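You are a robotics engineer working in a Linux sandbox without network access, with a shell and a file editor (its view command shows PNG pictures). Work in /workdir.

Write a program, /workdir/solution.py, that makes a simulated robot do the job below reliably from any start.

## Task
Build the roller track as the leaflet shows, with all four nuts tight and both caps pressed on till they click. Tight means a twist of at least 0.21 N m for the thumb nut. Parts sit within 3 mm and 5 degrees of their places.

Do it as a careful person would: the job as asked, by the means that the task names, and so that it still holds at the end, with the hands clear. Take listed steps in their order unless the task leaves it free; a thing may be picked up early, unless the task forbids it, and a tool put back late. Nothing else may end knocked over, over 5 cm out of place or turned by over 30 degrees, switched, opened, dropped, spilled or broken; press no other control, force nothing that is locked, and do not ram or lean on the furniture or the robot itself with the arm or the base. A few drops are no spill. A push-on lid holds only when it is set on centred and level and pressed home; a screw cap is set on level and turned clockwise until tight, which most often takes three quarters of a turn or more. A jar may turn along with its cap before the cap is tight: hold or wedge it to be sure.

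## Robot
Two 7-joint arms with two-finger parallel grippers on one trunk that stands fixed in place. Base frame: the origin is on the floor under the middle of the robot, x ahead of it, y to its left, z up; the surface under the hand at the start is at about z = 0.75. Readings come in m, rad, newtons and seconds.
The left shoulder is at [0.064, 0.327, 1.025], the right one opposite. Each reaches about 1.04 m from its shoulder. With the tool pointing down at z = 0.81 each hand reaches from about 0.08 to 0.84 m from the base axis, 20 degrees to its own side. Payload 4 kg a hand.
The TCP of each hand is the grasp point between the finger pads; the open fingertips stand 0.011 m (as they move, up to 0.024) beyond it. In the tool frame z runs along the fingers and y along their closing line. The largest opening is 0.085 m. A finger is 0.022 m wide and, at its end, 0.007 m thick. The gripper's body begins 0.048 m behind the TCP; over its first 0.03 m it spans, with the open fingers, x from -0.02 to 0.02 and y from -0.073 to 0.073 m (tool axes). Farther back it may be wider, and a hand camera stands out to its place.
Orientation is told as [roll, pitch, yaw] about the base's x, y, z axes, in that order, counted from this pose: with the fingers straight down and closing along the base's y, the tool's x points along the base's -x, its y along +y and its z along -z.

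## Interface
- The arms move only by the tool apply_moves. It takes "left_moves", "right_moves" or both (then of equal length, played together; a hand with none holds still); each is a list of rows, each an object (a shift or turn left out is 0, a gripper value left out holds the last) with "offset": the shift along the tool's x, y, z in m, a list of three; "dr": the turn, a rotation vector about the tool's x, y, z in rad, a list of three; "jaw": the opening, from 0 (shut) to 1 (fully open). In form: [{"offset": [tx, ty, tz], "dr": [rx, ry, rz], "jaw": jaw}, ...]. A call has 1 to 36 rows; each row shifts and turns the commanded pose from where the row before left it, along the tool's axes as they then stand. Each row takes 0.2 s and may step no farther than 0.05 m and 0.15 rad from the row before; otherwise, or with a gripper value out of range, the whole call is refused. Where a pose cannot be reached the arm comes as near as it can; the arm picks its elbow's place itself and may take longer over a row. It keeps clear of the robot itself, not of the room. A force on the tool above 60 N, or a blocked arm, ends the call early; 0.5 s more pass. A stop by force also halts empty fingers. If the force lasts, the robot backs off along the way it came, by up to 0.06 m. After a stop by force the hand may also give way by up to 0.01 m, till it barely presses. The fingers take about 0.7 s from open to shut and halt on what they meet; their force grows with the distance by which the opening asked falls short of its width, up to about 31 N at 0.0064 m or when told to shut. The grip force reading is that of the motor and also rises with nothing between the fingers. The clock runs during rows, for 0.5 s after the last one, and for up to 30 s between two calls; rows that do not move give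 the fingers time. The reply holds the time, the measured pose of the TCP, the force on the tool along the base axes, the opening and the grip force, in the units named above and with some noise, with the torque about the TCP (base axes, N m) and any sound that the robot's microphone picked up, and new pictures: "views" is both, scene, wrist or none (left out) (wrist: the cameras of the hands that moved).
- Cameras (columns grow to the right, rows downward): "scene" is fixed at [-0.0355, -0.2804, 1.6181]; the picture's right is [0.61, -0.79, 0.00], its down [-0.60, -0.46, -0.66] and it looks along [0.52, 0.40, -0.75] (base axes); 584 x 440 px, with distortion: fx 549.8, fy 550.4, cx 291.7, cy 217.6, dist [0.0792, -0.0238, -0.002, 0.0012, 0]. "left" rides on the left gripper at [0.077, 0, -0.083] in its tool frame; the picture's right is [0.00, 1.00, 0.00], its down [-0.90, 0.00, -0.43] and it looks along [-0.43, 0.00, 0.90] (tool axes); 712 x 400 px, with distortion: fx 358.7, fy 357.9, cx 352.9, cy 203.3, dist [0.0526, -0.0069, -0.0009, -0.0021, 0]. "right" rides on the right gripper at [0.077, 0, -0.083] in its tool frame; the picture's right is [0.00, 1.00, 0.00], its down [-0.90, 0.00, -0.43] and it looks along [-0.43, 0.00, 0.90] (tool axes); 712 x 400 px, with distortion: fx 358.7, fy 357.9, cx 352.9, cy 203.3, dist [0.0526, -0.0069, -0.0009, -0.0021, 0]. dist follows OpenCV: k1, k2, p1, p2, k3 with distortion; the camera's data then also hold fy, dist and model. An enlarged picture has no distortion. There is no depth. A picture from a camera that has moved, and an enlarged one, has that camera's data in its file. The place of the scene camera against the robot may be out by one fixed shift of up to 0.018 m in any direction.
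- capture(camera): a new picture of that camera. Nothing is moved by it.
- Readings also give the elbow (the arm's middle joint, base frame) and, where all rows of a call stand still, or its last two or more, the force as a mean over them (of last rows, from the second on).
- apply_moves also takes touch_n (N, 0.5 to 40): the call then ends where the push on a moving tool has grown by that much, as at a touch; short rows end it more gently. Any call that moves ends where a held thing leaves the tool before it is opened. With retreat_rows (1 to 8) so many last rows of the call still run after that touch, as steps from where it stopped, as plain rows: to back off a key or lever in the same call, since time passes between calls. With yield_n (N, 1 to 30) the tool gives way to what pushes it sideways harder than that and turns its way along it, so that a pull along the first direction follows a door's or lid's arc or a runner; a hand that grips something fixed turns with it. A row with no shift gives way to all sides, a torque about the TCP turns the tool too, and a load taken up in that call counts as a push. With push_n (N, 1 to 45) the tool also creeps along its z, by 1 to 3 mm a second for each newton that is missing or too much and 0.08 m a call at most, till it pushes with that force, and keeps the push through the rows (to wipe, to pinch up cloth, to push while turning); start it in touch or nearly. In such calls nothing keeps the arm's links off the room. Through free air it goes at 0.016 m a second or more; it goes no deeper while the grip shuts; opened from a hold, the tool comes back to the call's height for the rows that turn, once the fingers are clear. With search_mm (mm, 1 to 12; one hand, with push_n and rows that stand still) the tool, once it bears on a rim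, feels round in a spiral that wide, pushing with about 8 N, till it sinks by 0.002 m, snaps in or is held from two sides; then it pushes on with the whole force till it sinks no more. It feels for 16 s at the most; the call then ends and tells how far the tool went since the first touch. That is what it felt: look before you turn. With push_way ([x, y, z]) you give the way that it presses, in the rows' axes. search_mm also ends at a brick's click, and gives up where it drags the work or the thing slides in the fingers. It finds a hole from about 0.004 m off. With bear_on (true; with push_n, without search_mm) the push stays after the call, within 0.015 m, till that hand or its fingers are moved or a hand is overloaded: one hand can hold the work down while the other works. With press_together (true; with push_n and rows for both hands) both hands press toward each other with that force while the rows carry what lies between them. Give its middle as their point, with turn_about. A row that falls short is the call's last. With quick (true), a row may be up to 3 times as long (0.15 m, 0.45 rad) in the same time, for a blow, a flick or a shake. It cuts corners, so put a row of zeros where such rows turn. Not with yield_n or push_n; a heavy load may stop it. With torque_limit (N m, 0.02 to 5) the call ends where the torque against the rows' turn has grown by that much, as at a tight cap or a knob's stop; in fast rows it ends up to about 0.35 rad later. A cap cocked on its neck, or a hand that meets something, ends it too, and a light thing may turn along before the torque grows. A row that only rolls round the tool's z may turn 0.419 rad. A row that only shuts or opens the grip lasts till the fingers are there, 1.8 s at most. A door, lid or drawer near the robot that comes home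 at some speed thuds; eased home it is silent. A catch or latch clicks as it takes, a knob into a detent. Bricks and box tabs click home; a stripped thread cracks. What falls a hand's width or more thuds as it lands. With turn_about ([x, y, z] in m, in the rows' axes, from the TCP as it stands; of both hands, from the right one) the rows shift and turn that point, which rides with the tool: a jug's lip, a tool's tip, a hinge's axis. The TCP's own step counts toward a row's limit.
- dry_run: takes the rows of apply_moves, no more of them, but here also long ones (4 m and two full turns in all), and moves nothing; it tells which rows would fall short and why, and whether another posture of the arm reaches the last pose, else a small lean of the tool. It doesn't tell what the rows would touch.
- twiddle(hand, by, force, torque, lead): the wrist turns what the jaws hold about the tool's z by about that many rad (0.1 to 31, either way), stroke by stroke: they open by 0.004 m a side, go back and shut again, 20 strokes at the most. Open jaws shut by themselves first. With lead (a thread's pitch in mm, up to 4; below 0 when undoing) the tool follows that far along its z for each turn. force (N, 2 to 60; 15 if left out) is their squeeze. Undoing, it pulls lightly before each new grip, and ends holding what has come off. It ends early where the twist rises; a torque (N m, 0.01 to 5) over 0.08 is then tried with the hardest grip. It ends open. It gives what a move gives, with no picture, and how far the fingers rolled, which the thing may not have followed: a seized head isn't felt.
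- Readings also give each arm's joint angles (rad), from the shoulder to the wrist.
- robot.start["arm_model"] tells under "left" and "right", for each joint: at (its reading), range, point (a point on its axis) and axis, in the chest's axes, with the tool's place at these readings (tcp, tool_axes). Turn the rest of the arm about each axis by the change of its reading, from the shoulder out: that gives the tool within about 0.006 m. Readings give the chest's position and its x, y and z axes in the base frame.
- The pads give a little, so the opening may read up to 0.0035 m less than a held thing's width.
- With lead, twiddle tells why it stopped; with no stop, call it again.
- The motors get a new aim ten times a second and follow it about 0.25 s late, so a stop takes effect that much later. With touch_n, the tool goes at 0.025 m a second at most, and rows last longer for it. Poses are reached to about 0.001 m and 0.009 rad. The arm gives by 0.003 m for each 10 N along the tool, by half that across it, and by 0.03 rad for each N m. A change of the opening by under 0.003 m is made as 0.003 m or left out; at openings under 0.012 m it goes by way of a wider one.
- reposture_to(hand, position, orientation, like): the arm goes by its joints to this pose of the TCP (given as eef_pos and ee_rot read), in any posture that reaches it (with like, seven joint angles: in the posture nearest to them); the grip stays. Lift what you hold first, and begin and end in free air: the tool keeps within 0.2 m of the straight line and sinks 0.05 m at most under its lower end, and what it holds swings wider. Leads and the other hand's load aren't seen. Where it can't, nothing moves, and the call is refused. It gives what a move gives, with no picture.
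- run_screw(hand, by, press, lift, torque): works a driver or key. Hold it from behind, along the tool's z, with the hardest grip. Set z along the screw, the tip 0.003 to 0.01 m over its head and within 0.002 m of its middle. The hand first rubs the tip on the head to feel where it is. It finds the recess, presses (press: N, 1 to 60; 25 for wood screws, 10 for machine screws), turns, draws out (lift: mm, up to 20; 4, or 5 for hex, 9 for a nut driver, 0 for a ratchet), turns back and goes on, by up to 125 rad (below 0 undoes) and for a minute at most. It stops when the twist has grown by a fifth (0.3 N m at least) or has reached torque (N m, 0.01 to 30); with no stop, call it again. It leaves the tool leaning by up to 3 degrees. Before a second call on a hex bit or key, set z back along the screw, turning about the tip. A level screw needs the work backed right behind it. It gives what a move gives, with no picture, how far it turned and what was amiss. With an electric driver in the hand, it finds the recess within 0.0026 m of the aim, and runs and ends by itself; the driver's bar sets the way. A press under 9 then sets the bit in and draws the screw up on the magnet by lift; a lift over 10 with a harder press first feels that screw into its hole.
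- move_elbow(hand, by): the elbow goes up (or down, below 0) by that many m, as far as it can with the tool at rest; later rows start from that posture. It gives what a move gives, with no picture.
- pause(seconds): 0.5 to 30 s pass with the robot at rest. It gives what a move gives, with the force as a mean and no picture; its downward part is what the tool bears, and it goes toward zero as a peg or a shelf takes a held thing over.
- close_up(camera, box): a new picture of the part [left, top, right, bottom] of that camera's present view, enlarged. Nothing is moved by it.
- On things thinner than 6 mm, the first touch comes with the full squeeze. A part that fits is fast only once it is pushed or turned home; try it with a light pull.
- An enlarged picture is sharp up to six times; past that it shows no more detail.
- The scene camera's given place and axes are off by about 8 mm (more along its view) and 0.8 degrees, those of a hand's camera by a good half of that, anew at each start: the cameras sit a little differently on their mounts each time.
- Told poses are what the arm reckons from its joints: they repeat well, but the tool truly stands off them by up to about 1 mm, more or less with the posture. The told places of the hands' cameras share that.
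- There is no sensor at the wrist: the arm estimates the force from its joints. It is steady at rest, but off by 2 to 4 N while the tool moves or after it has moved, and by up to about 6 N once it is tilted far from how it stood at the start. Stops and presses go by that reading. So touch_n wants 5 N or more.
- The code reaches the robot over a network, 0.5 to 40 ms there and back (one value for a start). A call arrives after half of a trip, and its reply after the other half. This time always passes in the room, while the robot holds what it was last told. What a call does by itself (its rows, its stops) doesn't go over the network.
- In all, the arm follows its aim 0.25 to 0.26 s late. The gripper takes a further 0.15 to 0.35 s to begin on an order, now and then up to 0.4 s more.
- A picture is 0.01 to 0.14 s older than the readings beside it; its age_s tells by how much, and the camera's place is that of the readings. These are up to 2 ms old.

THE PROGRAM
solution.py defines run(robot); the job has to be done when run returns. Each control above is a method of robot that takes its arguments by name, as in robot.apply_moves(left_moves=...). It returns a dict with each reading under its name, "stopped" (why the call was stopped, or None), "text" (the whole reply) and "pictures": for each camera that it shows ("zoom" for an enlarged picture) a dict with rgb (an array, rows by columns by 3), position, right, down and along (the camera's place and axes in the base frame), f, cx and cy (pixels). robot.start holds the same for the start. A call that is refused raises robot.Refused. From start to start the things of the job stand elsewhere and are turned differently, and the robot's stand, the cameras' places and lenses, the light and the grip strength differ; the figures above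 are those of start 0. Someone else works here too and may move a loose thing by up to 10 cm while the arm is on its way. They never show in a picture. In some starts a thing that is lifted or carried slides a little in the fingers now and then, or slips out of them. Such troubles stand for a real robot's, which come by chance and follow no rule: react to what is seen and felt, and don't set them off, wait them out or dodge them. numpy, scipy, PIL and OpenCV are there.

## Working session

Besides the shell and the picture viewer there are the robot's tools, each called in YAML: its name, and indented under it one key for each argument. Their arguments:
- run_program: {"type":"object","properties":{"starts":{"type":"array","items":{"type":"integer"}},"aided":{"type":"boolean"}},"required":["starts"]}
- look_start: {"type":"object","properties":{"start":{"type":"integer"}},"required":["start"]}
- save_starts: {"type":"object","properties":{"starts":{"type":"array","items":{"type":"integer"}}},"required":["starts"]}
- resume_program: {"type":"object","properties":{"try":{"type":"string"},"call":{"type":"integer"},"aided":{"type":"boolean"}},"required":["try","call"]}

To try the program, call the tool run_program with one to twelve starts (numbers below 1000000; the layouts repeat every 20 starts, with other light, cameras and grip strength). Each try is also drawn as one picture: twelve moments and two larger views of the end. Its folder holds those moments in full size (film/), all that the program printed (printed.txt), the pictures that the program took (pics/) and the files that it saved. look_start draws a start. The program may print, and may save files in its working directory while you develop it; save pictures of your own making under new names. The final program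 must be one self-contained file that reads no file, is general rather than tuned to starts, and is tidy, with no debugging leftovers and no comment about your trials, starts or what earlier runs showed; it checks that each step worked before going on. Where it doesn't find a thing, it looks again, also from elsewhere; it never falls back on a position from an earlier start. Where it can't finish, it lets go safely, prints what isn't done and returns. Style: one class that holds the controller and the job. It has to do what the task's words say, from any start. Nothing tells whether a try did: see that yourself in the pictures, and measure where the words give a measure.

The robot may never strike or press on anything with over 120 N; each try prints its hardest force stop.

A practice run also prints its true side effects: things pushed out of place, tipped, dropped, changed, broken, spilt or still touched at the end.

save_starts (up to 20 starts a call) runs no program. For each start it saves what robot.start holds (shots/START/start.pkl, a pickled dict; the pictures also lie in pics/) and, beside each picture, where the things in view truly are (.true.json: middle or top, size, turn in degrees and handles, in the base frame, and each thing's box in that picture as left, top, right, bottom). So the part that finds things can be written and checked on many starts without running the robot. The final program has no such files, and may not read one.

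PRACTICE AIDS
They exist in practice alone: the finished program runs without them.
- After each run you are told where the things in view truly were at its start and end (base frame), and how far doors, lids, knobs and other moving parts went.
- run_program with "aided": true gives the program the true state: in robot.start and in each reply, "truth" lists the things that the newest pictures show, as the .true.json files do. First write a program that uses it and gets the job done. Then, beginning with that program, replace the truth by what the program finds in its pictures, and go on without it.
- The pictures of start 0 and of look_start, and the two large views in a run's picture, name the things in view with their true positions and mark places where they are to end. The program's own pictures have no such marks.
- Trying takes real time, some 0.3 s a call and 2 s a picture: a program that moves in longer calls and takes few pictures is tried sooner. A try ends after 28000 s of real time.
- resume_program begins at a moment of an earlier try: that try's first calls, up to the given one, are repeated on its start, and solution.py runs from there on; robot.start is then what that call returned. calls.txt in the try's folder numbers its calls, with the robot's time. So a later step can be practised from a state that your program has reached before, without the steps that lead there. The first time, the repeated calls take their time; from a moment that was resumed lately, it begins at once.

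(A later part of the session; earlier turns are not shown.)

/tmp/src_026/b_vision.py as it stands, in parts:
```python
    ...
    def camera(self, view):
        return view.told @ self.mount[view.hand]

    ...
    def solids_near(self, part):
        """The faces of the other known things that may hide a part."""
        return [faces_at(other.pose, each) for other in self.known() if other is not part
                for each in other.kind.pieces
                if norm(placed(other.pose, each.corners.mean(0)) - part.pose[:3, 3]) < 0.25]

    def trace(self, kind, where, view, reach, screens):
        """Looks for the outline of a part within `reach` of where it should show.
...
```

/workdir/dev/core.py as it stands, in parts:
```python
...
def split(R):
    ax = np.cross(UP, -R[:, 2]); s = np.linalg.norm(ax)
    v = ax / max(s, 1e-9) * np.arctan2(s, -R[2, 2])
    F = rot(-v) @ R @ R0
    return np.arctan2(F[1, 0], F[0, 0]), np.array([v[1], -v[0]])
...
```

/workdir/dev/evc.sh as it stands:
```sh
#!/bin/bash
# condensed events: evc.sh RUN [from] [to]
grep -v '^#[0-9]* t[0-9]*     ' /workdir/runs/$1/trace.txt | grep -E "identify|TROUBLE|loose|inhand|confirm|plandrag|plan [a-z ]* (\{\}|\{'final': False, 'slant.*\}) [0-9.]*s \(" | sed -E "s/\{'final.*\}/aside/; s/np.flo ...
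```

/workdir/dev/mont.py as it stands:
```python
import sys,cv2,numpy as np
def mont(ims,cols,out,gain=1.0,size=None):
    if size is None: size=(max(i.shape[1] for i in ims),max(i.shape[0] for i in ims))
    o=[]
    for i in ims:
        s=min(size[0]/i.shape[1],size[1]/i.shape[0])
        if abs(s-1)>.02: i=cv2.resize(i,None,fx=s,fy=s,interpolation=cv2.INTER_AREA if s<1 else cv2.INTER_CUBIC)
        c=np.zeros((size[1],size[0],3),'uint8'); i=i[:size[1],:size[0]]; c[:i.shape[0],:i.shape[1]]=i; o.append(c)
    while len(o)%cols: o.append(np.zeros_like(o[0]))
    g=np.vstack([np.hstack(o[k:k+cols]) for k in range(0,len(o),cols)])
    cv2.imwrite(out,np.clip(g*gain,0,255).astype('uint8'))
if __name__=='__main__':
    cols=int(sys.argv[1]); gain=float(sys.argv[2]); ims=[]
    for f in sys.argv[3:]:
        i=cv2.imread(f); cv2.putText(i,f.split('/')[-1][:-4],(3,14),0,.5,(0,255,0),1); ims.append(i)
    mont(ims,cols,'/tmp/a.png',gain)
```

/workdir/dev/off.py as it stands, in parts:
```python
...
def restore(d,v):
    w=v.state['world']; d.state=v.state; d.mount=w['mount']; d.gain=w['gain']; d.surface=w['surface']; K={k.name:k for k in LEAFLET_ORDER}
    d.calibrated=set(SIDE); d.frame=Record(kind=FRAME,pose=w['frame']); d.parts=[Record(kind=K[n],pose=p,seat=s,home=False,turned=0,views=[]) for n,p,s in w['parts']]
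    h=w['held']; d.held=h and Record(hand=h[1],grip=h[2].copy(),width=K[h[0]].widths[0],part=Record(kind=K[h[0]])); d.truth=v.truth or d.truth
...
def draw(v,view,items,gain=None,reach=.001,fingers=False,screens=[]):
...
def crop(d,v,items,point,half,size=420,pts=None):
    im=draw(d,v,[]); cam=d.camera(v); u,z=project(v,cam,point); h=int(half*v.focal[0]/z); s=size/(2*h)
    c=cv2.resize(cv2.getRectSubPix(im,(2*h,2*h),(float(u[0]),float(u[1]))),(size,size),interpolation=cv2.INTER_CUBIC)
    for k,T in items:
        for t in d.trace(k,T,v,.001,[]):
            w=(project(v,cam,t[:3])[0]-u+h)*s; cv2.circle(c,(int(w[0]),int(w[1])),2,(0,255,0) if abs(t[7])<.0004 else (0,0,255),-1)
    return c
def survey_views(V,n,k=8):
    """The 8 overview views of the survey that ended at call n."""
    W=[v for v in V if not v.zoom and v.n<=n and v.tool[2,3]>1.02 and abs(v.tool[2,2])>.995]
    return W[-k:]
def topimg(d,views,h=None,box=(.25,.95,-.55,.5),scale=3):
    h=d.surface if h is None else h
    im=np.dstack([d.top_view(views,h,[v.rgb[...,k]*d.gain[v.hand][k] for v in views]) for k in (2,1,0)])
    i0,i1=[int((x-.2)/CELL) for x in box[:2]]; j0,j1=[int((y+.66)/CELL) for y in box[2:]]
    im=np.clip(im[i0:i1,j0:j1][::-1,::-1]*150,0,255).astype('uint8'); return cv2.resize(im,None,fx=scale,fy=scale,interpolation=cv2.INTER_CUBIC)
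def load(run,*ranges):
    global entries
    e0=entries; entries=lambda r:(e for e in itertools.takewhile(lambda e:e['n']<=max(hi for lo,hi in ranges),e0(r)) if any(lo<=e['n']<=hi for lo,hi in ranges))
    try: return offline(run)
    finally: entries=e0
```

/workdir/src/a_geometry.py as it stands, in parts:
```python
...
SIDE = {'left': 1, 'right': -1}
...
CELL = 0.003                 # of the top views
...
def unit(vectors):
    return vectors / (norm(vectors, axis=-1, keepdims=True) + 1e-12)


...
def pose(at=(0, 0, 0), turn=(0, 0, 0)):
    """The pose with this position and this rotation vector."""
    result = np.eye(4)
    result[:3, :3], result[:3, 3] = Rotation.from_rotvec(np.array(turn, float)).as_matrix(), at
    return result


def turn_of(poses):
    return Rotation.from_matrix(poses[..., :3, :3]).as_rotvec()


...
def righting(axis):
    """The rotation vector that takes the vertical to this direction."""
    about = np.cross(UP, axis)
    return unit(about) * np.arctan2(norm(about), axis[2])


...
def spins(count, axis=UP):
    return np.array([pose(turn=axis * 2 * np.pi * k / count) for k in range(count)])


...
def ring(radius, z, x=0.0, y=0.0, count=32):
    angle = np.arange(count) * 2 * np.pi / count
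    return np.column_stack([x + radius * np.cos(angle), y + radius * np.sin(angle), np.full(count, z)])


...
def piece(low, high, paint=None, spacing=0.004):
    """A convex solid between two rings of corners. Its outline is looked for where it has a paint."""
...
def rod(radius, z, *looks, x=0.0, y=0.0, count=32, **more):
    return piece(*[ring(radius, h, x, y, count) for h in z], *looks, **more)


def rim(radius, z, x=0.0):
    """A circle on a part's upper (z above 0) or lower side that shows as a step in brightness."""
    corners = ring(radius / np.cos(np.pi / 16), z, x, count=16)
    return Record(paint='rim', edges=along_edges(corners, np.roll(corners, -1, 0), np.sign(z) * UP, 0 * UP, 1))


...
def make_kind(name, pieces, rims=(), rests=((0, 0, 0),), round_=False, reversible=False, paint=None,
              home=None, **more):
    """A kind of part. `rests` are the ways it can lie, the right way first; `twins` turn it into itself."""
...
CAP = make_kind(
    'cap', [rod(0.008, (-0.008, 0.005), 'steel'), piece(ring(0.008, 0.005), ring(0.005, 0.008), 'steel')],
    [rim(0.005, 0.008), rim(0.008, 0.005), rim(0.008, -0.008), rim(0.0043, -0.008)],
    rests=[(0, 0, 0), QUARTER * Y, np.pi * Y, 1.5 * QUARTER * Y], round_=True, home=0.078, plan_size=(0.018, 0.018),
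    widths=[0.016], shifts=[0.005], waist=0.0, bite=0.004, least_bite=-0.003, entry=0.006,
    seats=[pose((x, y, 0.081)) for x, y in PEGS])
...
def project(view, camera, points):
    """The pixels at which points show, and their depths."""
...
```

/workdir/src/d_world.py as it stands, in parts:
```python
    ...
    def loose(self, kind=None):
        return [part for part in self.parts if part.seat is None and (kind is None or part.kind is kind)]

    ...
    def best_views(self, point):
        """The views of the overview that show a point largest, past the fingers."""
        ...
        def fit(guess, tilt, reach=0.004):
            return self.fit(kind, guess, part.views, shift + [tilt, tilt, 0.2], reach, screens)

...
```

```bash
cd /workdir && grep -E "^#(30[5-9]|47[3-7]) " runs/027_start1007/trace.txt | grep -v " plan " | cut -c1-200; grep -E "^#(449) " runs/027_start1002/trace.txt | cut -c150-420; grep "plan cap {}" runs/027_start1002/trace.txt | tail -2 | sed -E "s/np.float64//g; s/array//g" | cut -c1-200;  python3 - <<'EOF'
import re
for l in open('/workdir/runs/027_start1015/trace.txt'):
    if 'stopped' in l and 'as much as was asked' not in l: print(l[:420])
EOF
dev/evc.sh 027_start1000 230 720 | cut -c1-120 | grep -v "plan cap {} [a-z]*, [01]"
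```

```text
#305 t613 identify sup 0.84 [0.71 0.73 0.77 0.86] cap [ 0.7498 -0.2478  0.7578] z[0. 0. 1.] x[0.999 0.038] 
#306 t615     apply r [ 0.7502 -0.2478  0.8386] [ 0.   -0.   -1.01] F [0.6, 0.3, 0.3] Mz -0.11 w 0.0267 q [-0.   1.2 -0.6  0.6  0.6  1.5  1.8] 
#307 t617     apply r [ 0.7504 -0.2476  0.802 ] [ 0.   -0.   -1.01] F [-1.1, 0.9, 6.5] Mz 0.12 w 0.0267 q [-0.   1.2 -0.7  0.6  0.7  1.4  1.8] 
#308 t618     apply r [ 0.7511 -0.2475  0.8028] [ 0.01 -0.   -1.01] F [0.0, 1.3, 2.9] Mz -0.04 w 0.0267 q [-0.   1.2 -0.7  0.6  0.7  1.4  1.8] stopped in row 3 (right hand): the force on the tool chan
#308 t618 TROUBLE the fingers met something above the cap
#309 t620     pause r [ 0.7511 -0.2478  0.8027] [ 0.   -0.   -1.01] F [0.2, 1.1, 3.9] Mz -0.01 w 0.0272 q [-0.   1.3 -0.7  0.6  0.7  1.4  1.8] 
#473 t924 identify sup 0.80 [0.83 0.81 0.84 0.45] cap [ 0.7675 -0.4194  0.7589] z[-0.92  0.39 -0.  ] x[ 0. -0.] 
#474 t932     apply r [ 0.7638 -0.4185  0.8366] [-0.    0.17  2.73] F [1.3, 1.4, 1.5] Mz -0.02 w 0.0267 q [-0.1  1.  -0.   0.9  0.1  1.1 -0.3] stops so far: 1
#475 t934     apply r [ 0.7652 -0.4168  0.8049] [-0.01  0.18  2.74] F [-2.5, 1.8, 9.0] Mz 0.09 w 0.0272 q [-0.1  1.1 -0.   0.9  0.1  1.  -0.3] stops so far: 1
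#476 t935     apply r [ 0.7679 -0.414   0.8043] [-0.02  0.19  2.74] F [-1.7, 1.4, 4.4] Mz -0.04 w 0.0275 q [-0.1  1.1 -0.   0.9  0.1  1.  -0.3] stops so far: 1 | stopped in row 4 (right hand): the for
#476 t935 TROUBLE the fingers met something above the cap
#477 t937     pause r [ 0.7683 -0.4141  0.8043] [-0.02  0.19  2.74] F [-1.0, 1.2, 4.6] Mz -0.04 w 0.0275 q [-0.1  1.1 -0.   0.9  0.1  1.  -0.3] stops so far: 1
 of reach, approached as far as the arm can: row 1 (row 1: joint 4 at its end (1 is at the shoulder); short by 0.007 m and 0.0 rad)

#414 t829 plan cap {} 0.2s ('right', 0.6, 'pick', ([-108.,   10.,   -3.]), 'place', ([-151.,    5.,   -9.]), 'grip', ([-0.6, -0. , 23.6]), 0.011)
#417 t832 plan cap {} 0.2s ('right', 0.3, 'pick', ([-109.,    9.,   -3.]), 'place', ([-151.,    5.,   -9.]), 'grip', ([-0.,  0., 20.]), 0.011)
#366 t759     apply r [ 0.5299 -0.2931  0.7844] [ 0.    0.56 -1.84] F [1.8, -1.0, -0.1] Mz 0.06 w 0.0156 q [-0.7  0.9 -0.7  1.9 -0.   0.5  1.6] stops so far: 1, the hardest at 60 N | stopped in row 11 (right hand): the force on the tool passed its limit at 60 N (the readings are from after the stop); the commanded pose is now the measured one

#230 t466 identify sup 0.92 [0.88] cap [ 0.5492 -0.123 0.7663] z[-1. 0.02 0. ]
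#230 t466 plan cap {} left, 5.37, pick, [172., 10., -51.], place, [-165., -10., 39.], grip, [-7.4, 0. , 26.2], 0.011
#230 t466 plan cap aside left, 3.4, pick, [ -1., -1., -30.], place, [-150., 21., -37.], grip, [ 1.3, 0. , 22.3], 0.011
#235 t482 identify sup 0.76 [0.88 0.53] cap [ 0.5485 -0.1229 0.7656] z[-1. 0.02 -0. ]
#235 t482 plan cap {} left, 5.25, pick, [172., 10., -51.], place, [-165., -10., 39.], grip, [-8. , -0. , 26.6], 0.011
#235 t482 plan cap aside left, 3.28, pick, [ -1., -1., -30.], place, [-150., 21., -37.], grip, [ 1.7, -0. , 22.9], 0.011
#247 t506 identify sup 0.91 [0.87] cap [ 0.5395 -0.1276 0.7681] z[0. 0. 1.]
#250 t510 identify sup 0.92 [0.87 0.85] cap [ 0.5395 -0.1274 0.7657] z[ 0. -0. 1.]
#260 t532 TROUBLE INJECTED drop of cap
#291 t571 loose [ nut, [0.564, -0.207, 0.767], -1.0,  nut, [0.626, -0.269, 0.762], 0.76]
#295 t598 identify sup 0.64 [0.61 0.57 0.57 0.59] cap [ 0.5971 -0.1604 0.769 ] z[-0.15 0.17 0.97]
#298 t603 identify sup 0.62 [0.61 0.55 0.47 0.62] cap [ 0.5985 -0.1625 0.7648] z[-0.22 0.17 0.96]
#306 t617 inhand sup [0.46 0.6 0.59 0.6 0.55 0.55 0.55] [ 4.2 -0.4 -5.8] [-3. 92. -0.] cap [ 0.4676 -0.0256 0.8631] z[-0
#311 t629 inhand sup [0.57 0.65 0.61 0.57 0.42 0.42 0.5 ] [0.1 0.3 0.2] [-0. -0. -0.] cap [ 0.4633 -0.0262 0.9004] z[ 0.
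#316 t649 inhand sup [0.64 0.56 0.56 0.54 0.56 0.56 0.56] [-0.1 -0.1 -0.6] [-2. -1. -0.] cap [ 0.4636 -0.0263 0.8533] z[
#319 t668 TROUBLE the cap does not go into its seat
#356 t717 loose [ nut, [0.564, -0.207, 0.767], -1.0,  nut, [0.627, -0.269, 0.761], 0.76]
#360 t744 identify sup 0.66 [0.63 0.56 0.61 0.63] cap [ 0.6033 -0.1649 0.7682] z[-0.2 0.2 0.96]
#368 t759 inhand sup [0.59 0.17 0.65 0.66 0.6 0.61 0.62] [ 0.7 -0.6 0.3] [-2. 6. -0.] cap [ 0.4664 -0.0258 0.8568] z[-0.
#373 t771 inhand sup [0.62 0.62 0.63 0.63 0.5 0.33 0.57] [ 0.3 0.3 -1.1] [ 1. -0. 0.] cap [ 0.465 -0.0264 0.9054] z[-0. 
#381 t787 confirm False sup 0.15 [-2. 1.7 0.4] cap [ 0.4626 -0.025 0.8393] z[-0.04 -0. 1. ]
#381 t787 TROUBLE the cap is not in its seat
#411 t829 loose [ nut, [0.564, -0.207, 0.767], -1.0,  nut, [0.627, -0.269, 0.76], 0.76]
#414 t864 identify sup 0.63 [0.68 0.52 0.59 0.5 ] cap [ 0.511 -0.0684 0.7674] z[0. 0. 1.]
#422 t876 inhand sup [0.45 0.44 0.51 0.45 0.33 0.28 0.54] [0.3 0.1 0.3] [ 5. -3. -0.] cap [ 0.4641 -0.0279 0.8553] z[-0.
#430 t888 confirm False sup 0.13 [ 2.4 4.2 -0.4] cap [ 0.4676 -0.023 0.8385] z[-0. 0. 1.]
#430 t888 TROUBLE the cap is not in its seat
#460 t927 loose [ nut, [0.564, -0.207, 0.768], -1.0,  nut, [0.627, -0.269, 0.76], 0.76]
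#463 t959 identify sup 0.57 [0.58 0.34 0.61 0.32] cap [0.4613 0.0204 0.7635] z[-0. 0. 1.]
#463 t959 TROUBLE the cap is not where it was
#494 t998 loose [ nut, [0.564, -0.207, 0.768], -1.0,  nut, [0.627, -0.269, 0.761], 0.69]
#497 t1035 identify sup 0.70 [0.55 0.71 0.65 0.61] cap [0.4609 0.0195 0.7669] z[ 0.28 -0.18 0.94]
#502 t1051 identify sup 0.73 [0.67 0.39 0.71 0.72] cap [0.4601 0.019 0.7656] z[-0.48 -0.88 -0. ]
#502 t1051 plan cap aside left, 8.86, pick, [ 67., -29., 30.], place, [ 30., -11., 20.], grip, [-5.8, -0. , 26.9], 0.005
#507 t1072 identify sup 0.67 [0.39 0.71 0.72 0.19] cap [0.4601 0.019 0.7656] z[-0.48 -0.88 -0. ]
#507 t1072 TROUBLE the cap is not where it was
#538 t1111 loose [ nut, [0.564, -0.207, 0.767], -1.0,  nut, [0.627, -0.269, 0.76], 0.76]
#541 t1147 identify sup 0.65 [0.48 0.37 0.41 0.79] cap [0.4608 0.019 0.7673] z[-0.48 -0.88 0. ]
#541 t1147 plan cap aside left, 8.37, pick, [-119., -35., 19.], place, [-150., -11., 20.], grip, [-0.3, -0. , 25.6], 0.0
#544 t1162 identify sup 0.77 [0.3 0.54 0.74 0.86] cap [0.4597 0.0187 0.7654] z[-0.48 -0.87 0. ]
#544 t1162 plan cap aside left, 11.08, pick, [ 61., -35., 19.], place, [ 30., -11., 20.], grip, [-0.3, -0. , 26.3], 0.00
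#547 t1179 identify sup 0.80 [0.55 0.7 0.86 0.48] cap [0.4598 0.0189 0.7655] z[-0.48 -0.88 0. ]
#547 t1179 plan cap aside left, 9.61, pick, [ 67., -29., 30.], place, [ 30., -11., 20.], grip, [-5.8, 0. , 26.9], 0.005
#550 t1192 identify sup 0.75 [0.7 0.86 0.48 0.13] cap [0.4598 0.0189 0.7655] z[-0.48 -0.88 0. ]
#550 t1192 TROUBLE the cap is not where it was
#581 t1232 loose [ nut, [0.564, -0.207, 0.768], -1.0,  nut, [0.626, -0.269, 0.762], 0.76]
#581 t1232 plan cap {} right, 2.67, pick, [-61., -0., 0.], place, [-150., -0., 0.], grip, [ 5., 0., 27.], 0.005
#585 t1270 identify sup 0.54 [0.51 0.41 0.64 0.24] cap [0.4605 0.0203 0.7641] z[0. 0. 1.]
#585 t1270 TROUBLE the cap is not where it was
#616 t1311 loose [ nut, [0.564, -0.207, 0.768], -1.0,  nut, [0.627, -0.269, 0.76], 0.76]
#619 t1348 identify sup 0.68 [0.54 0.69 0.62 0.61] cap [0.461 0.0196 0.7676] z[ 0.24 -0.15 0.96]
#622 t1353 identify sup 0.67 [0.58 0.39 0.8 0.25] cap [0.4602 0.0189 0.7668] z[-0.48 -0.87 0. ]
#622 t1353 plan cap aside left, 8.92, pick, [ 67., -29., 30.], place, [ 30., -11., 20.], grip, [-5., -0., 26.], 0.005
#625 t1368 identify sup 0.74 [0.69 0.7 0.47 0.42] cap [0.4593 0.0197 0.7633] z[ 0.45 0.89 -0.11]
#625 t1368 plandrag cap left [0.0323 0.0134 0. ] yaw 128 [0. 0. 0.0325]
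#628 t1403 identify sup 0.66 [0.79 0.62 0.14 0.39] cap [0.4602 0.0189 0.7665] z[-0.49 -0.87 -0.01]
#636 t1418 identify sup 0.00 [-0.24] cap [0.4917 0.033 0.7633] z[-0.95 -0.31 0. ]
#636 t1418 plan cap aside right, 7.19, pick, [ 18., 3., -10.], place, [-45., 44., 44.], grip, [ 0.5, -0. , 24. ], 0.011
#636 t1418 plan cap aside left, 3.49, pick, [-162., -0., 0.], place, [-150., -0., 0.], grip, [ 0. , -0. , 20.6], 0.011
#639 t1428 identify sup 0.89 [0.82 0.83] cap [0.4742 0.0311 0.7665] z[0. 0. 1.]
#642 t1431 identify sup 0.91 [0.84 0.82 0.84] cap [0.4742 0.0311 0.7664] z[-0. -0. 1.]
#650 t1443 inhand sup [0.53 0.5 0.51 0.51 0.28 0.24 0.22] [-0.1 -1. -0.8] [-0. -1. 0.] cap [ 0.4649 -0.0269 0.8579] z[-0
#658 t1459 confirm True sup 0.89 [ 0.9 -0.5 -0.2] cap [ 0.4661 -0.0278 0.8387] z[0. 0. 1.]
#663 t1471 identify sup 0.75 [0.66 0.67 0.61 0.79] cap [ 0.552 -0.2505 0.7657] z[0. 0. 1.]
#671 t1482 inhand sup [0.66 0.52 0.66 0.66 0.41 0.42 0.37] [0.1 0.4 0.1] [-0. 2. 0.] cap [ 0.5562 -0.0271 0.8569] z[-0. 
#679 t1505 confirm True sup 0.90 [ 0.2 0.1 -0.1] cap [ 0.5553 -0.0265 0.8388] z[-0. -0. 1.]
```

```bash
cd /workdir && cat > /tmp/v5.py <<'EOF'
exec(open('/workdir/dev/off.py').read())
d,V=load('027_start1007',(478,507)); restore(d,V[-1]); W=survey_views(V,507,12)
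im=topimg(d,W,box=(.25,.97,-.65,.35),scale=3)
def px(p): return (int((0.35-p[1])/CELL*3),int((0.97-p[0])/CELL*3))
for p in [(.75,-.248),(.768,-.42)]: cv2.circle(im,px(p),14,(0,0,255),1)
d2,V2=load('027_start1007',(305,305),(473,473))
ims=[draw(d2,v,[]) for v in V2]
v=[v for v in W if v.hand=='right']
a=np.hstack([cv2.resize(draw(d,x,[]),(500,281)) for x in (v[1],v[2])])
cv2.imwrite('/tmp/a.png',np.vstack([im[:,:1000] if im.shape[1]>=1000 else np.pad(im,((0,0),(0,1000-im.shape[1]),(0,0))),a]))
EOF
python3 /tmp/v5.py; grep -E "^#(36[0-7]) " runs/027_start1015/trace.txt | cut -c1-170;  dev/evc.sh 027_start1015 330 372 | cut -c1-150
```

```text
#360 t747     apply r [ 0.5442 -0.2813  0.8065] [-0.   -0.7  -3.14] F [0.8, -0.9, 2.1] Mz -0.24 w 0.0262 q [ 0.   1.2 -0.1  0.8  0.   1.9 -0.1] 
#361 t748     apply r [ 0.543  -0.2807  0.7851] [ 0.   -0.7   3.14] F [-0.1, -0.2, 1.7] Mz -0.02 w 0.027 q [ 0.   1.3 -0.1  0.7  0.   1.8 -0.1] 
#362 t750     apply r [ 0.5425 -0.2807  0.7848] [ 0.   -0.7   3.14] F [-0.5, -0.8, 1.8] Mz -0.13 w 0.0156 q [ 0.   1.3 -0.1  0.8  0.   1.8 -0.1] 
#363 t751     apply r [ 0.5426 -0.2805  0.8052] [ 0.   -0.7   3.14] F [-0.3, -1.4, 1.4] Mz -0.19 w 0.0156 q [ 0.   1.2 -0.1  0.8  0.   1.9 -0.1] 
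#364 t755     apply r [ 0.5292 -0.2904  0.9131] [ 0.01  0.57 -1.82] F [1.0, -0.8, 0.2] Mz 0.22 w 0.0156 q [-0.8  0.7 -0.8  1.8 -0.1  0.8  1.5] 
#365 t757     apply r [ 0.5288 -0.2899  0.8072] [-0.    0.57 -1.84] F [2.4, -1.0, 0.7] Mz 0.25 w 0.0156 q [-0.8  0.9 -0.7  1.9 -0.   0.5  1.6] 
#366 t759     apply r [ 0.5299 -0.2931  0.7844] [ 0.    0.56 -1.84] F [1.8, -1.0, -0.1] Mz 0.06 w 0.0156 q [-0.7  0.9 -0.7  1.9 -0.   0.5  1.6] stops so far: 1, the harde
#367 t761     apply r [ 0.5301 -0.2928  0.7843] [ 0.    0.57 -1.84] F [1.7, -0.5, -0.3] Mz 0.08 w 0.027 q [-0.7  0.9 -0.7  1.9 -0.   0.5  1.6] stops so far: 1, the hardes
#336 t675 confirm True sup 0.89 [ 0.5 0.2 -0.5] cap [ 0.5657 -0.179 0.839 ] z[0. 0. 1.]
#336 t675 plan cap aside left, 6.82, pick, [-12., -6., -29.], place, [-180., -0., -43.], grip, [ 1.1, 0. , 21.9], 0.011
#341 t696 identify sup 0.81 [0.66 0.74 0.68 0.88] cap [ 0.5341 -0.2695 0.7664] z[ 0. 0. -1.]
#341 t696 plan cap aside left, 7.09, pick, [ -3., -2., -30.], place, [-180., -0., -43.], grip, [ 1.6, -0. , 22.7], 0.011
#353 t724 identify sup 0.86 [0.79] cap [ 0.5313 -0.279 0.7654] z[1. 0.01 0.06]
#353 t724 plan cap aside right, 3.74, pick, [-179., -0., 37.], place, [-105., 32., -8.], grip, [ 3., -0., 24.], 0.011
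#358 t742 identify sup 0.71 [0.26 0.73] cap [ 0.5311 -0.2808 0.7656] z[ 1. -0. 0.]
#358 t742 plan cap aside right, 3.62, pick, [180., 0., 40.], place, [-105., 32., -8.], grip, [ 3.4, 0. , 24. ], 0.011
#370 t762 identify sup 0.93 [0.89] cap [ 0.534 -0.2815 0.7676] z[0. 0. 1.]
#370 t762 plan cap {} right, 0.12, pick, [-74., -0., -0.], place, [-120., -0., 0.], grip, [-0., -0., 20.], 0.011
```

View /tmp/a.png

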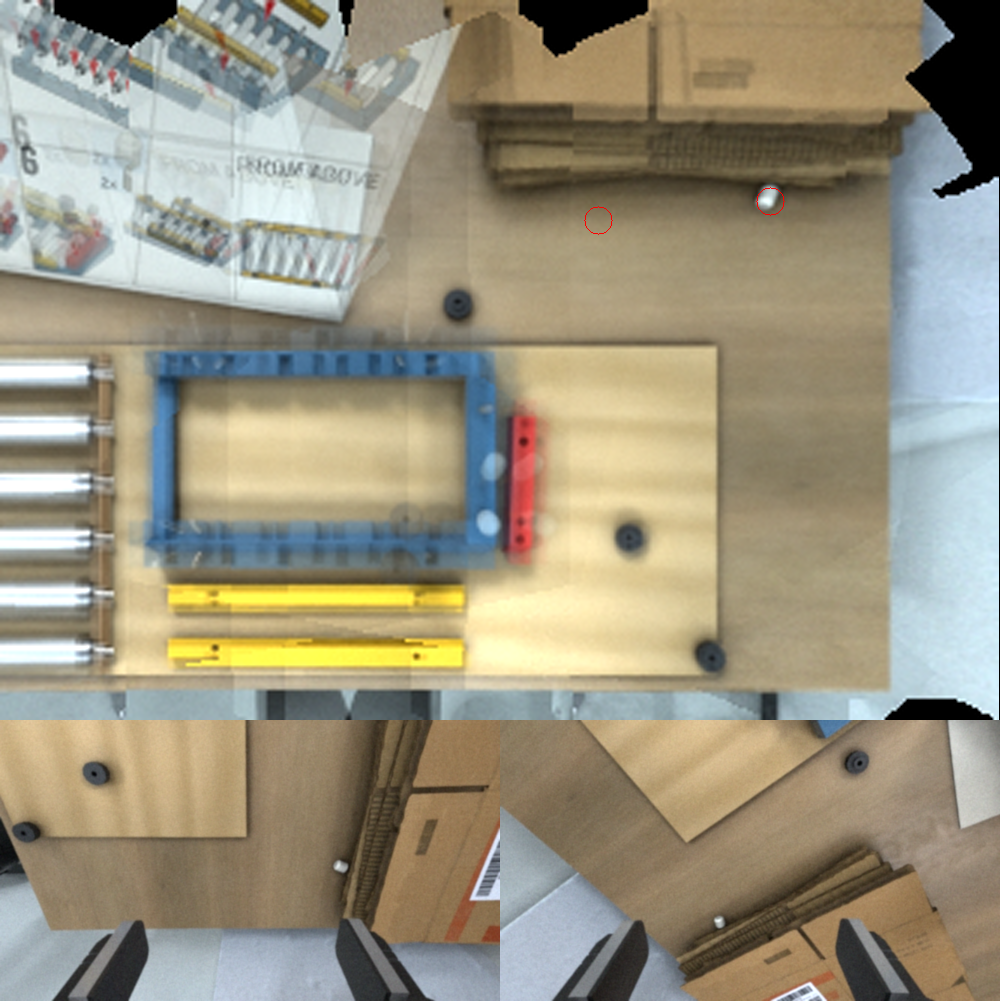

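```bash
cd /workdir && cat > /tmp/v6.py <<'EOF'
exec(open('/workdir/dev/off.py').read())
import re
ims=[]
def ident(run,n):
    for l in open(f'/workdir/runs/{run}/trace.txt'):
        if l.startswith(f'#{n} ') and ('identify' in l or 'inhand' in l):
            m=re.search(r'cap \[(.*?)\] z\[(.*?)\]',l); return np.array(m[1].split(),float),np.array(m[2].split(),float)
for run,ns in [('027_start1000',[295,298,306,360,368,414,422,463,497,507,550,585])]:
    d,V=load(run,*[(n,n) for n in ns])
    for v in V:
        p,z=ident(run,v.n); restore(d,v); ims.append(crop(d,v,[(CAP,pose(p,righting(unit(z))))],p,.02,300))
mont(ims,4,'/tmp/a.png')
EOF
python3 /tmp/v6.py
```

```text
(no output)
```

View /tmp/a.png

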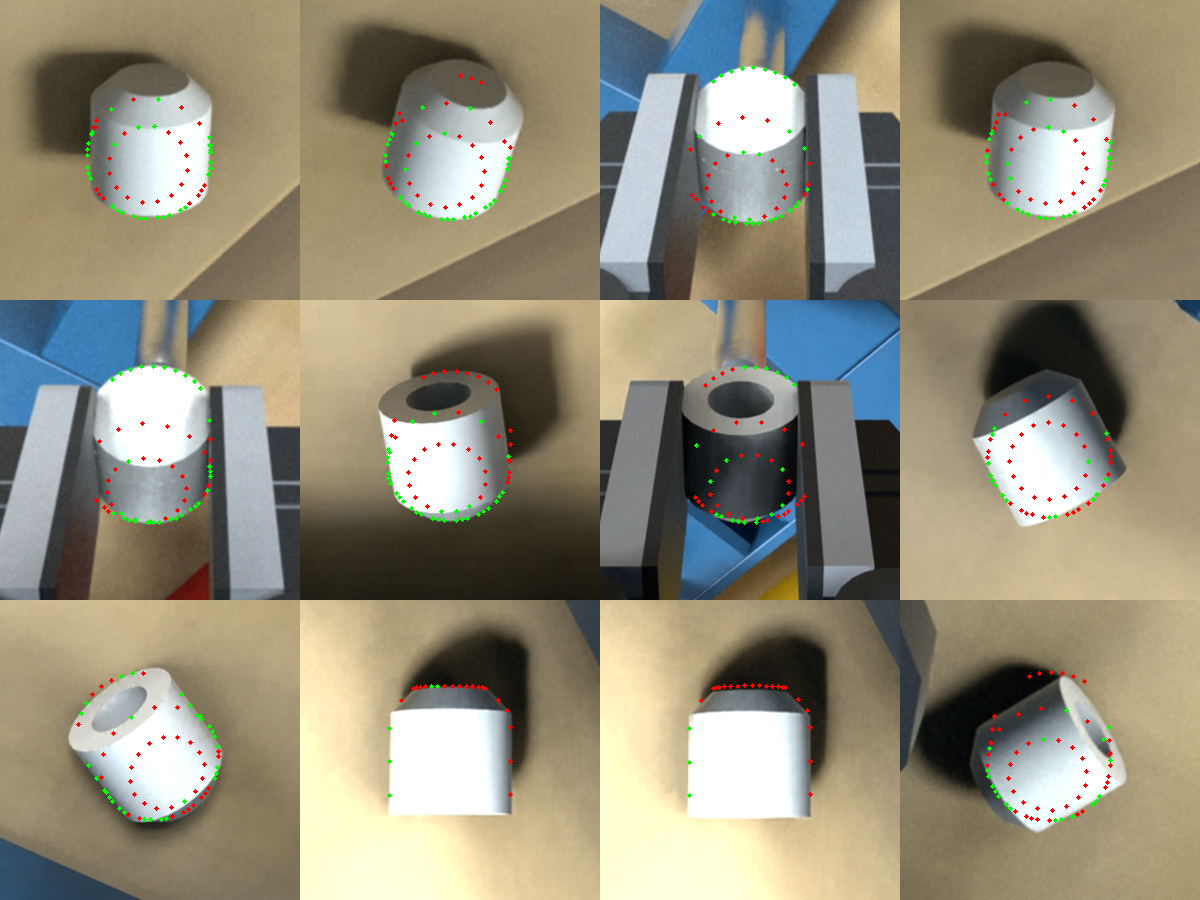

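```bash
cd /workdir && cat > dev/capset.py <<'EOF'
# collects cap identifications (views + pose before) from logs -> /tmp/capset.pkl
exec(open('/workdir/dev/off.py').read())
import re
def cut(d,v,p,half=.04):
    u,z=project(v,d.camera(v),p); h=int(half*v.focal[0]/z); H,W=v.rgb.shape[:2]
    x0,y0=max(0,int(u[0])-h),max(0,int(u[1])-h); w=Record(**{k:a for k,a in vars(v).items() if k not in('state','truth')})
    w.rgb=v.rgb[y0:min(H,int(u[1])+h),x0:min(W,int(u[0])+h)].astype(np.float16); w.middle=v.middle-(x0,y0); return w
out=[]
for run in sys.argv[2:]:
    ev=[]; last=None; chain=[]
    for l in open(f'/workdir/runs/{run}/trace.txt'):
        n=int(l.split()[0][1:]) if l[0]=='#' else 0
        if ' survey frame' in l: last=n
        m=re.search(r' identify .* cap \[(.*?)\] z\[(.*?)\]',l)
        if m: ev.append((n,last,np.array(m[1].split(),float),np.array(m[2].split(),float),len(re.search(r'sup \S+ \[(.*?)\]',l)[1].split())))
    if not ev: continue
    d,V=load(run,*[(n,n) for n,*_ in ev],*{(max(0,s-62 if s<70 else s-33),s) for _,s,*_ in ev}); N={v.n:v for v in V}; prev=None
    for n,s,p,z,k in ev:
        v=N[n]; restore(d,v)
        W=[x for x in V if not x.zoom and x.n<=s]
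        d.overview=survey_views(W,s,12) if s>70 else [x for h in SIDE for x in [y for y in W if y.hand==h][:6]]
        part=min(d.loose(CAP),key=lambda q:norm(q.pose[:3,3]-p),default=None)
        if part is None: continue
        if k==1: views=[v]
        elif prev and prev['s']==s and norm(prev['p']-p)<.008: views=prev['raw'][-3:]+[v]
        else: views=d.best_views(part.pose[:3,3])[-3:]+[v]
        prev=dict(s=s,p=p,raw=views)
        try: cuts=[cut(d,x,p) for x in views]
        except Exception as e: continue
        out.append(dict(run=run,n=n,start=part.pose.copy(),old=(p,z),views=cuts,mount=d.mount,gain=d.gain,surface=d.surface,screens=d.solids_near(part)))
    print(run,len(out),flush=True)
pickle.dump(out,open(sys.argv[1],'wb'))
EOF
(python3 dev/capset.py /tmp/capset1.pkl $(cd runs; ls -d 027_*) | tail -1) & (python3 dev/capset.py /tmp/capset2.pkl $(cd runs; ls -d 026_* 024_*) | tail -1); wait; ls -la /tmp/capset*.pkl
```

```text
027_start139 134
026_start139 207
-rw-r--r-- 1 agent agent 290697557 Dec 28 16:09 /tmp/capset1.pkl
-rw-r--r-- 1 agent agent 477325740 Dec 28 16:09 /tmp/capset2.pkl
```

```bash
cd /workdir && cat > dev/captest.py <<'EOF'
exec(open('/workdir/dev/off.py').read())
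D=[e for f in ('/tmp/capset1.pkl','/tmp/capset2.pkl') for e in pickle.load(open(f,'rb'))]
st=pickle.load(open('/workdir/shots/0/start.pkl','rb'))
def fresh(cls=RollerTrack):
    return cls(Record(start=st))
def use(d,e):
    d.mount,d.gain,d.surface=e['mount'],e['gain'],e['surface']; d.solids_near=lambda part:e['screens']
    out=[]
    for v in e['views']:
        w=Record(**vars(v)); w.rgb=v.rgb.astype(np.float32); out.append(w)
    return out
def name(T): 
    z=T[2,2]; return 'up' if z>.9 else 'tilt' if z>.3 else 'lie' if z>-.35 else 'cham' if z>-.9 else 'down'
EOF
cat > /tmp/lab.py <<'EOF'
exec(open('/workdir/dev/captest.py').read())
K=make_kind('cap',[rod(0.008,(-0.008,0.005),'rim',spacing=.0016),piece(ring(0.008,0.005),ring(0.005,0.008),'rim',spacing=.0016)],
  [rim(0.005,0.008),rim(0.008,0.005),rim(0.008,-0.008),rim(0.0043,-0.008),rim(0.0043,-0.008),rim(0.005,0.008)],rests=[turn_of(r) for r in CAP.rests],round_=True)
d=fresh(); k=int(sys.argv[1]); R={}
for i,e in enumerate(D):
    if i%2!=k: continue
    V=use(d,e); v=V[-1]; eye=d.camera(v)[:3,3]; p=e['old'][0]; F=[]
    for rest in K.rests:
        zs=[d.surface+rest[2,3],d.surface-.008+rest[2,3]]; z=min(zs,key=lambda a:abs(a-p[2])); q=eye+(p-eye)*(z-eye[2])/(p[2]-eye[2])
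        for g in pose(q)@spins(1 if abs(rest[2,2])>.99 else 12)@pose(turn=turn_of(rest)):
            F.append(d.fit(K,g,[v],[.01,.01,.003,1e-5,1e-5,.4],.004,e['screens']))
    F.sort(key=lambda f:-f.support); b=F[0]; o=next(f for f in F if f.pose[:3,2]@b.pose[:3,2]<.9)
    R[i]=(b.pose,b.support,o.support)
pickle.dump(R,open(f'/tmp/lab{k}.pkl','wb'))
EOF
time (OMP_NUM_THREADS=1 python3 /tmp/lab.py 0 & OMP_NUM_THREADS=1 python3 /tmp/lab.py 1; wait)
cat > /tmp/lab2.py <<'EOF'
exec(open('/workdir/dev/captest.py').read())
import collections
L={**pickle.load(open('/tmp/lab0.pkl','rb')),**pickle.load(open('/tmp/lab1.pkl','rb'))}
d=fresh(); C=collections.Counter(); ims=[]
for i,e in enumerate(D):
    T,s,o=L[i]; old=pose(e['old'][0],righting(unit(e['old'][1]+1e-9))); agree=T[:3,2]@unit(e['old'][1])>.9
    C[name(T),name(old),bool(agree)]+=1
    if not agree:
        V=use(d,e); c=crop(d,V[-1],[(CAP,T)],T[:3,3],.016,150); cv2.putText(c,f'{i} {name(T)} {s:.2f} {o:.2f}',(2,12),0,.42,(0,255,255),1); cv2.putText(c,name(old),(2,145),0,.42,(255,255,0),1); ims.append(c)
print(C,len(ims)); mont(ims,9,'/tmp/a.png')
EOF
python3 /tmp/lab2.py
```

```text
Counter({('up', 'up', True): 101, ('lie', 'lie', True): 100, ('down', 'up', False): 29, ('lie', 'up', False): 27, ('lie', 'lie', False): 23, ('down', 'down', True): 20, ('up', 'down', False): 13, ('cham', 'tilt', False): 12, ('up', 'lie', False): 5, ('cham', 'cham', True): 4, ('cham', 'lie', False): 4, ('lie', 'tilt', False): 1, ('lie', 'cham', False): 1, ('cham', 'up', False): 1}) 116
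real	0m54.936s
user	1m44.604s
sys	0m1.543s
```

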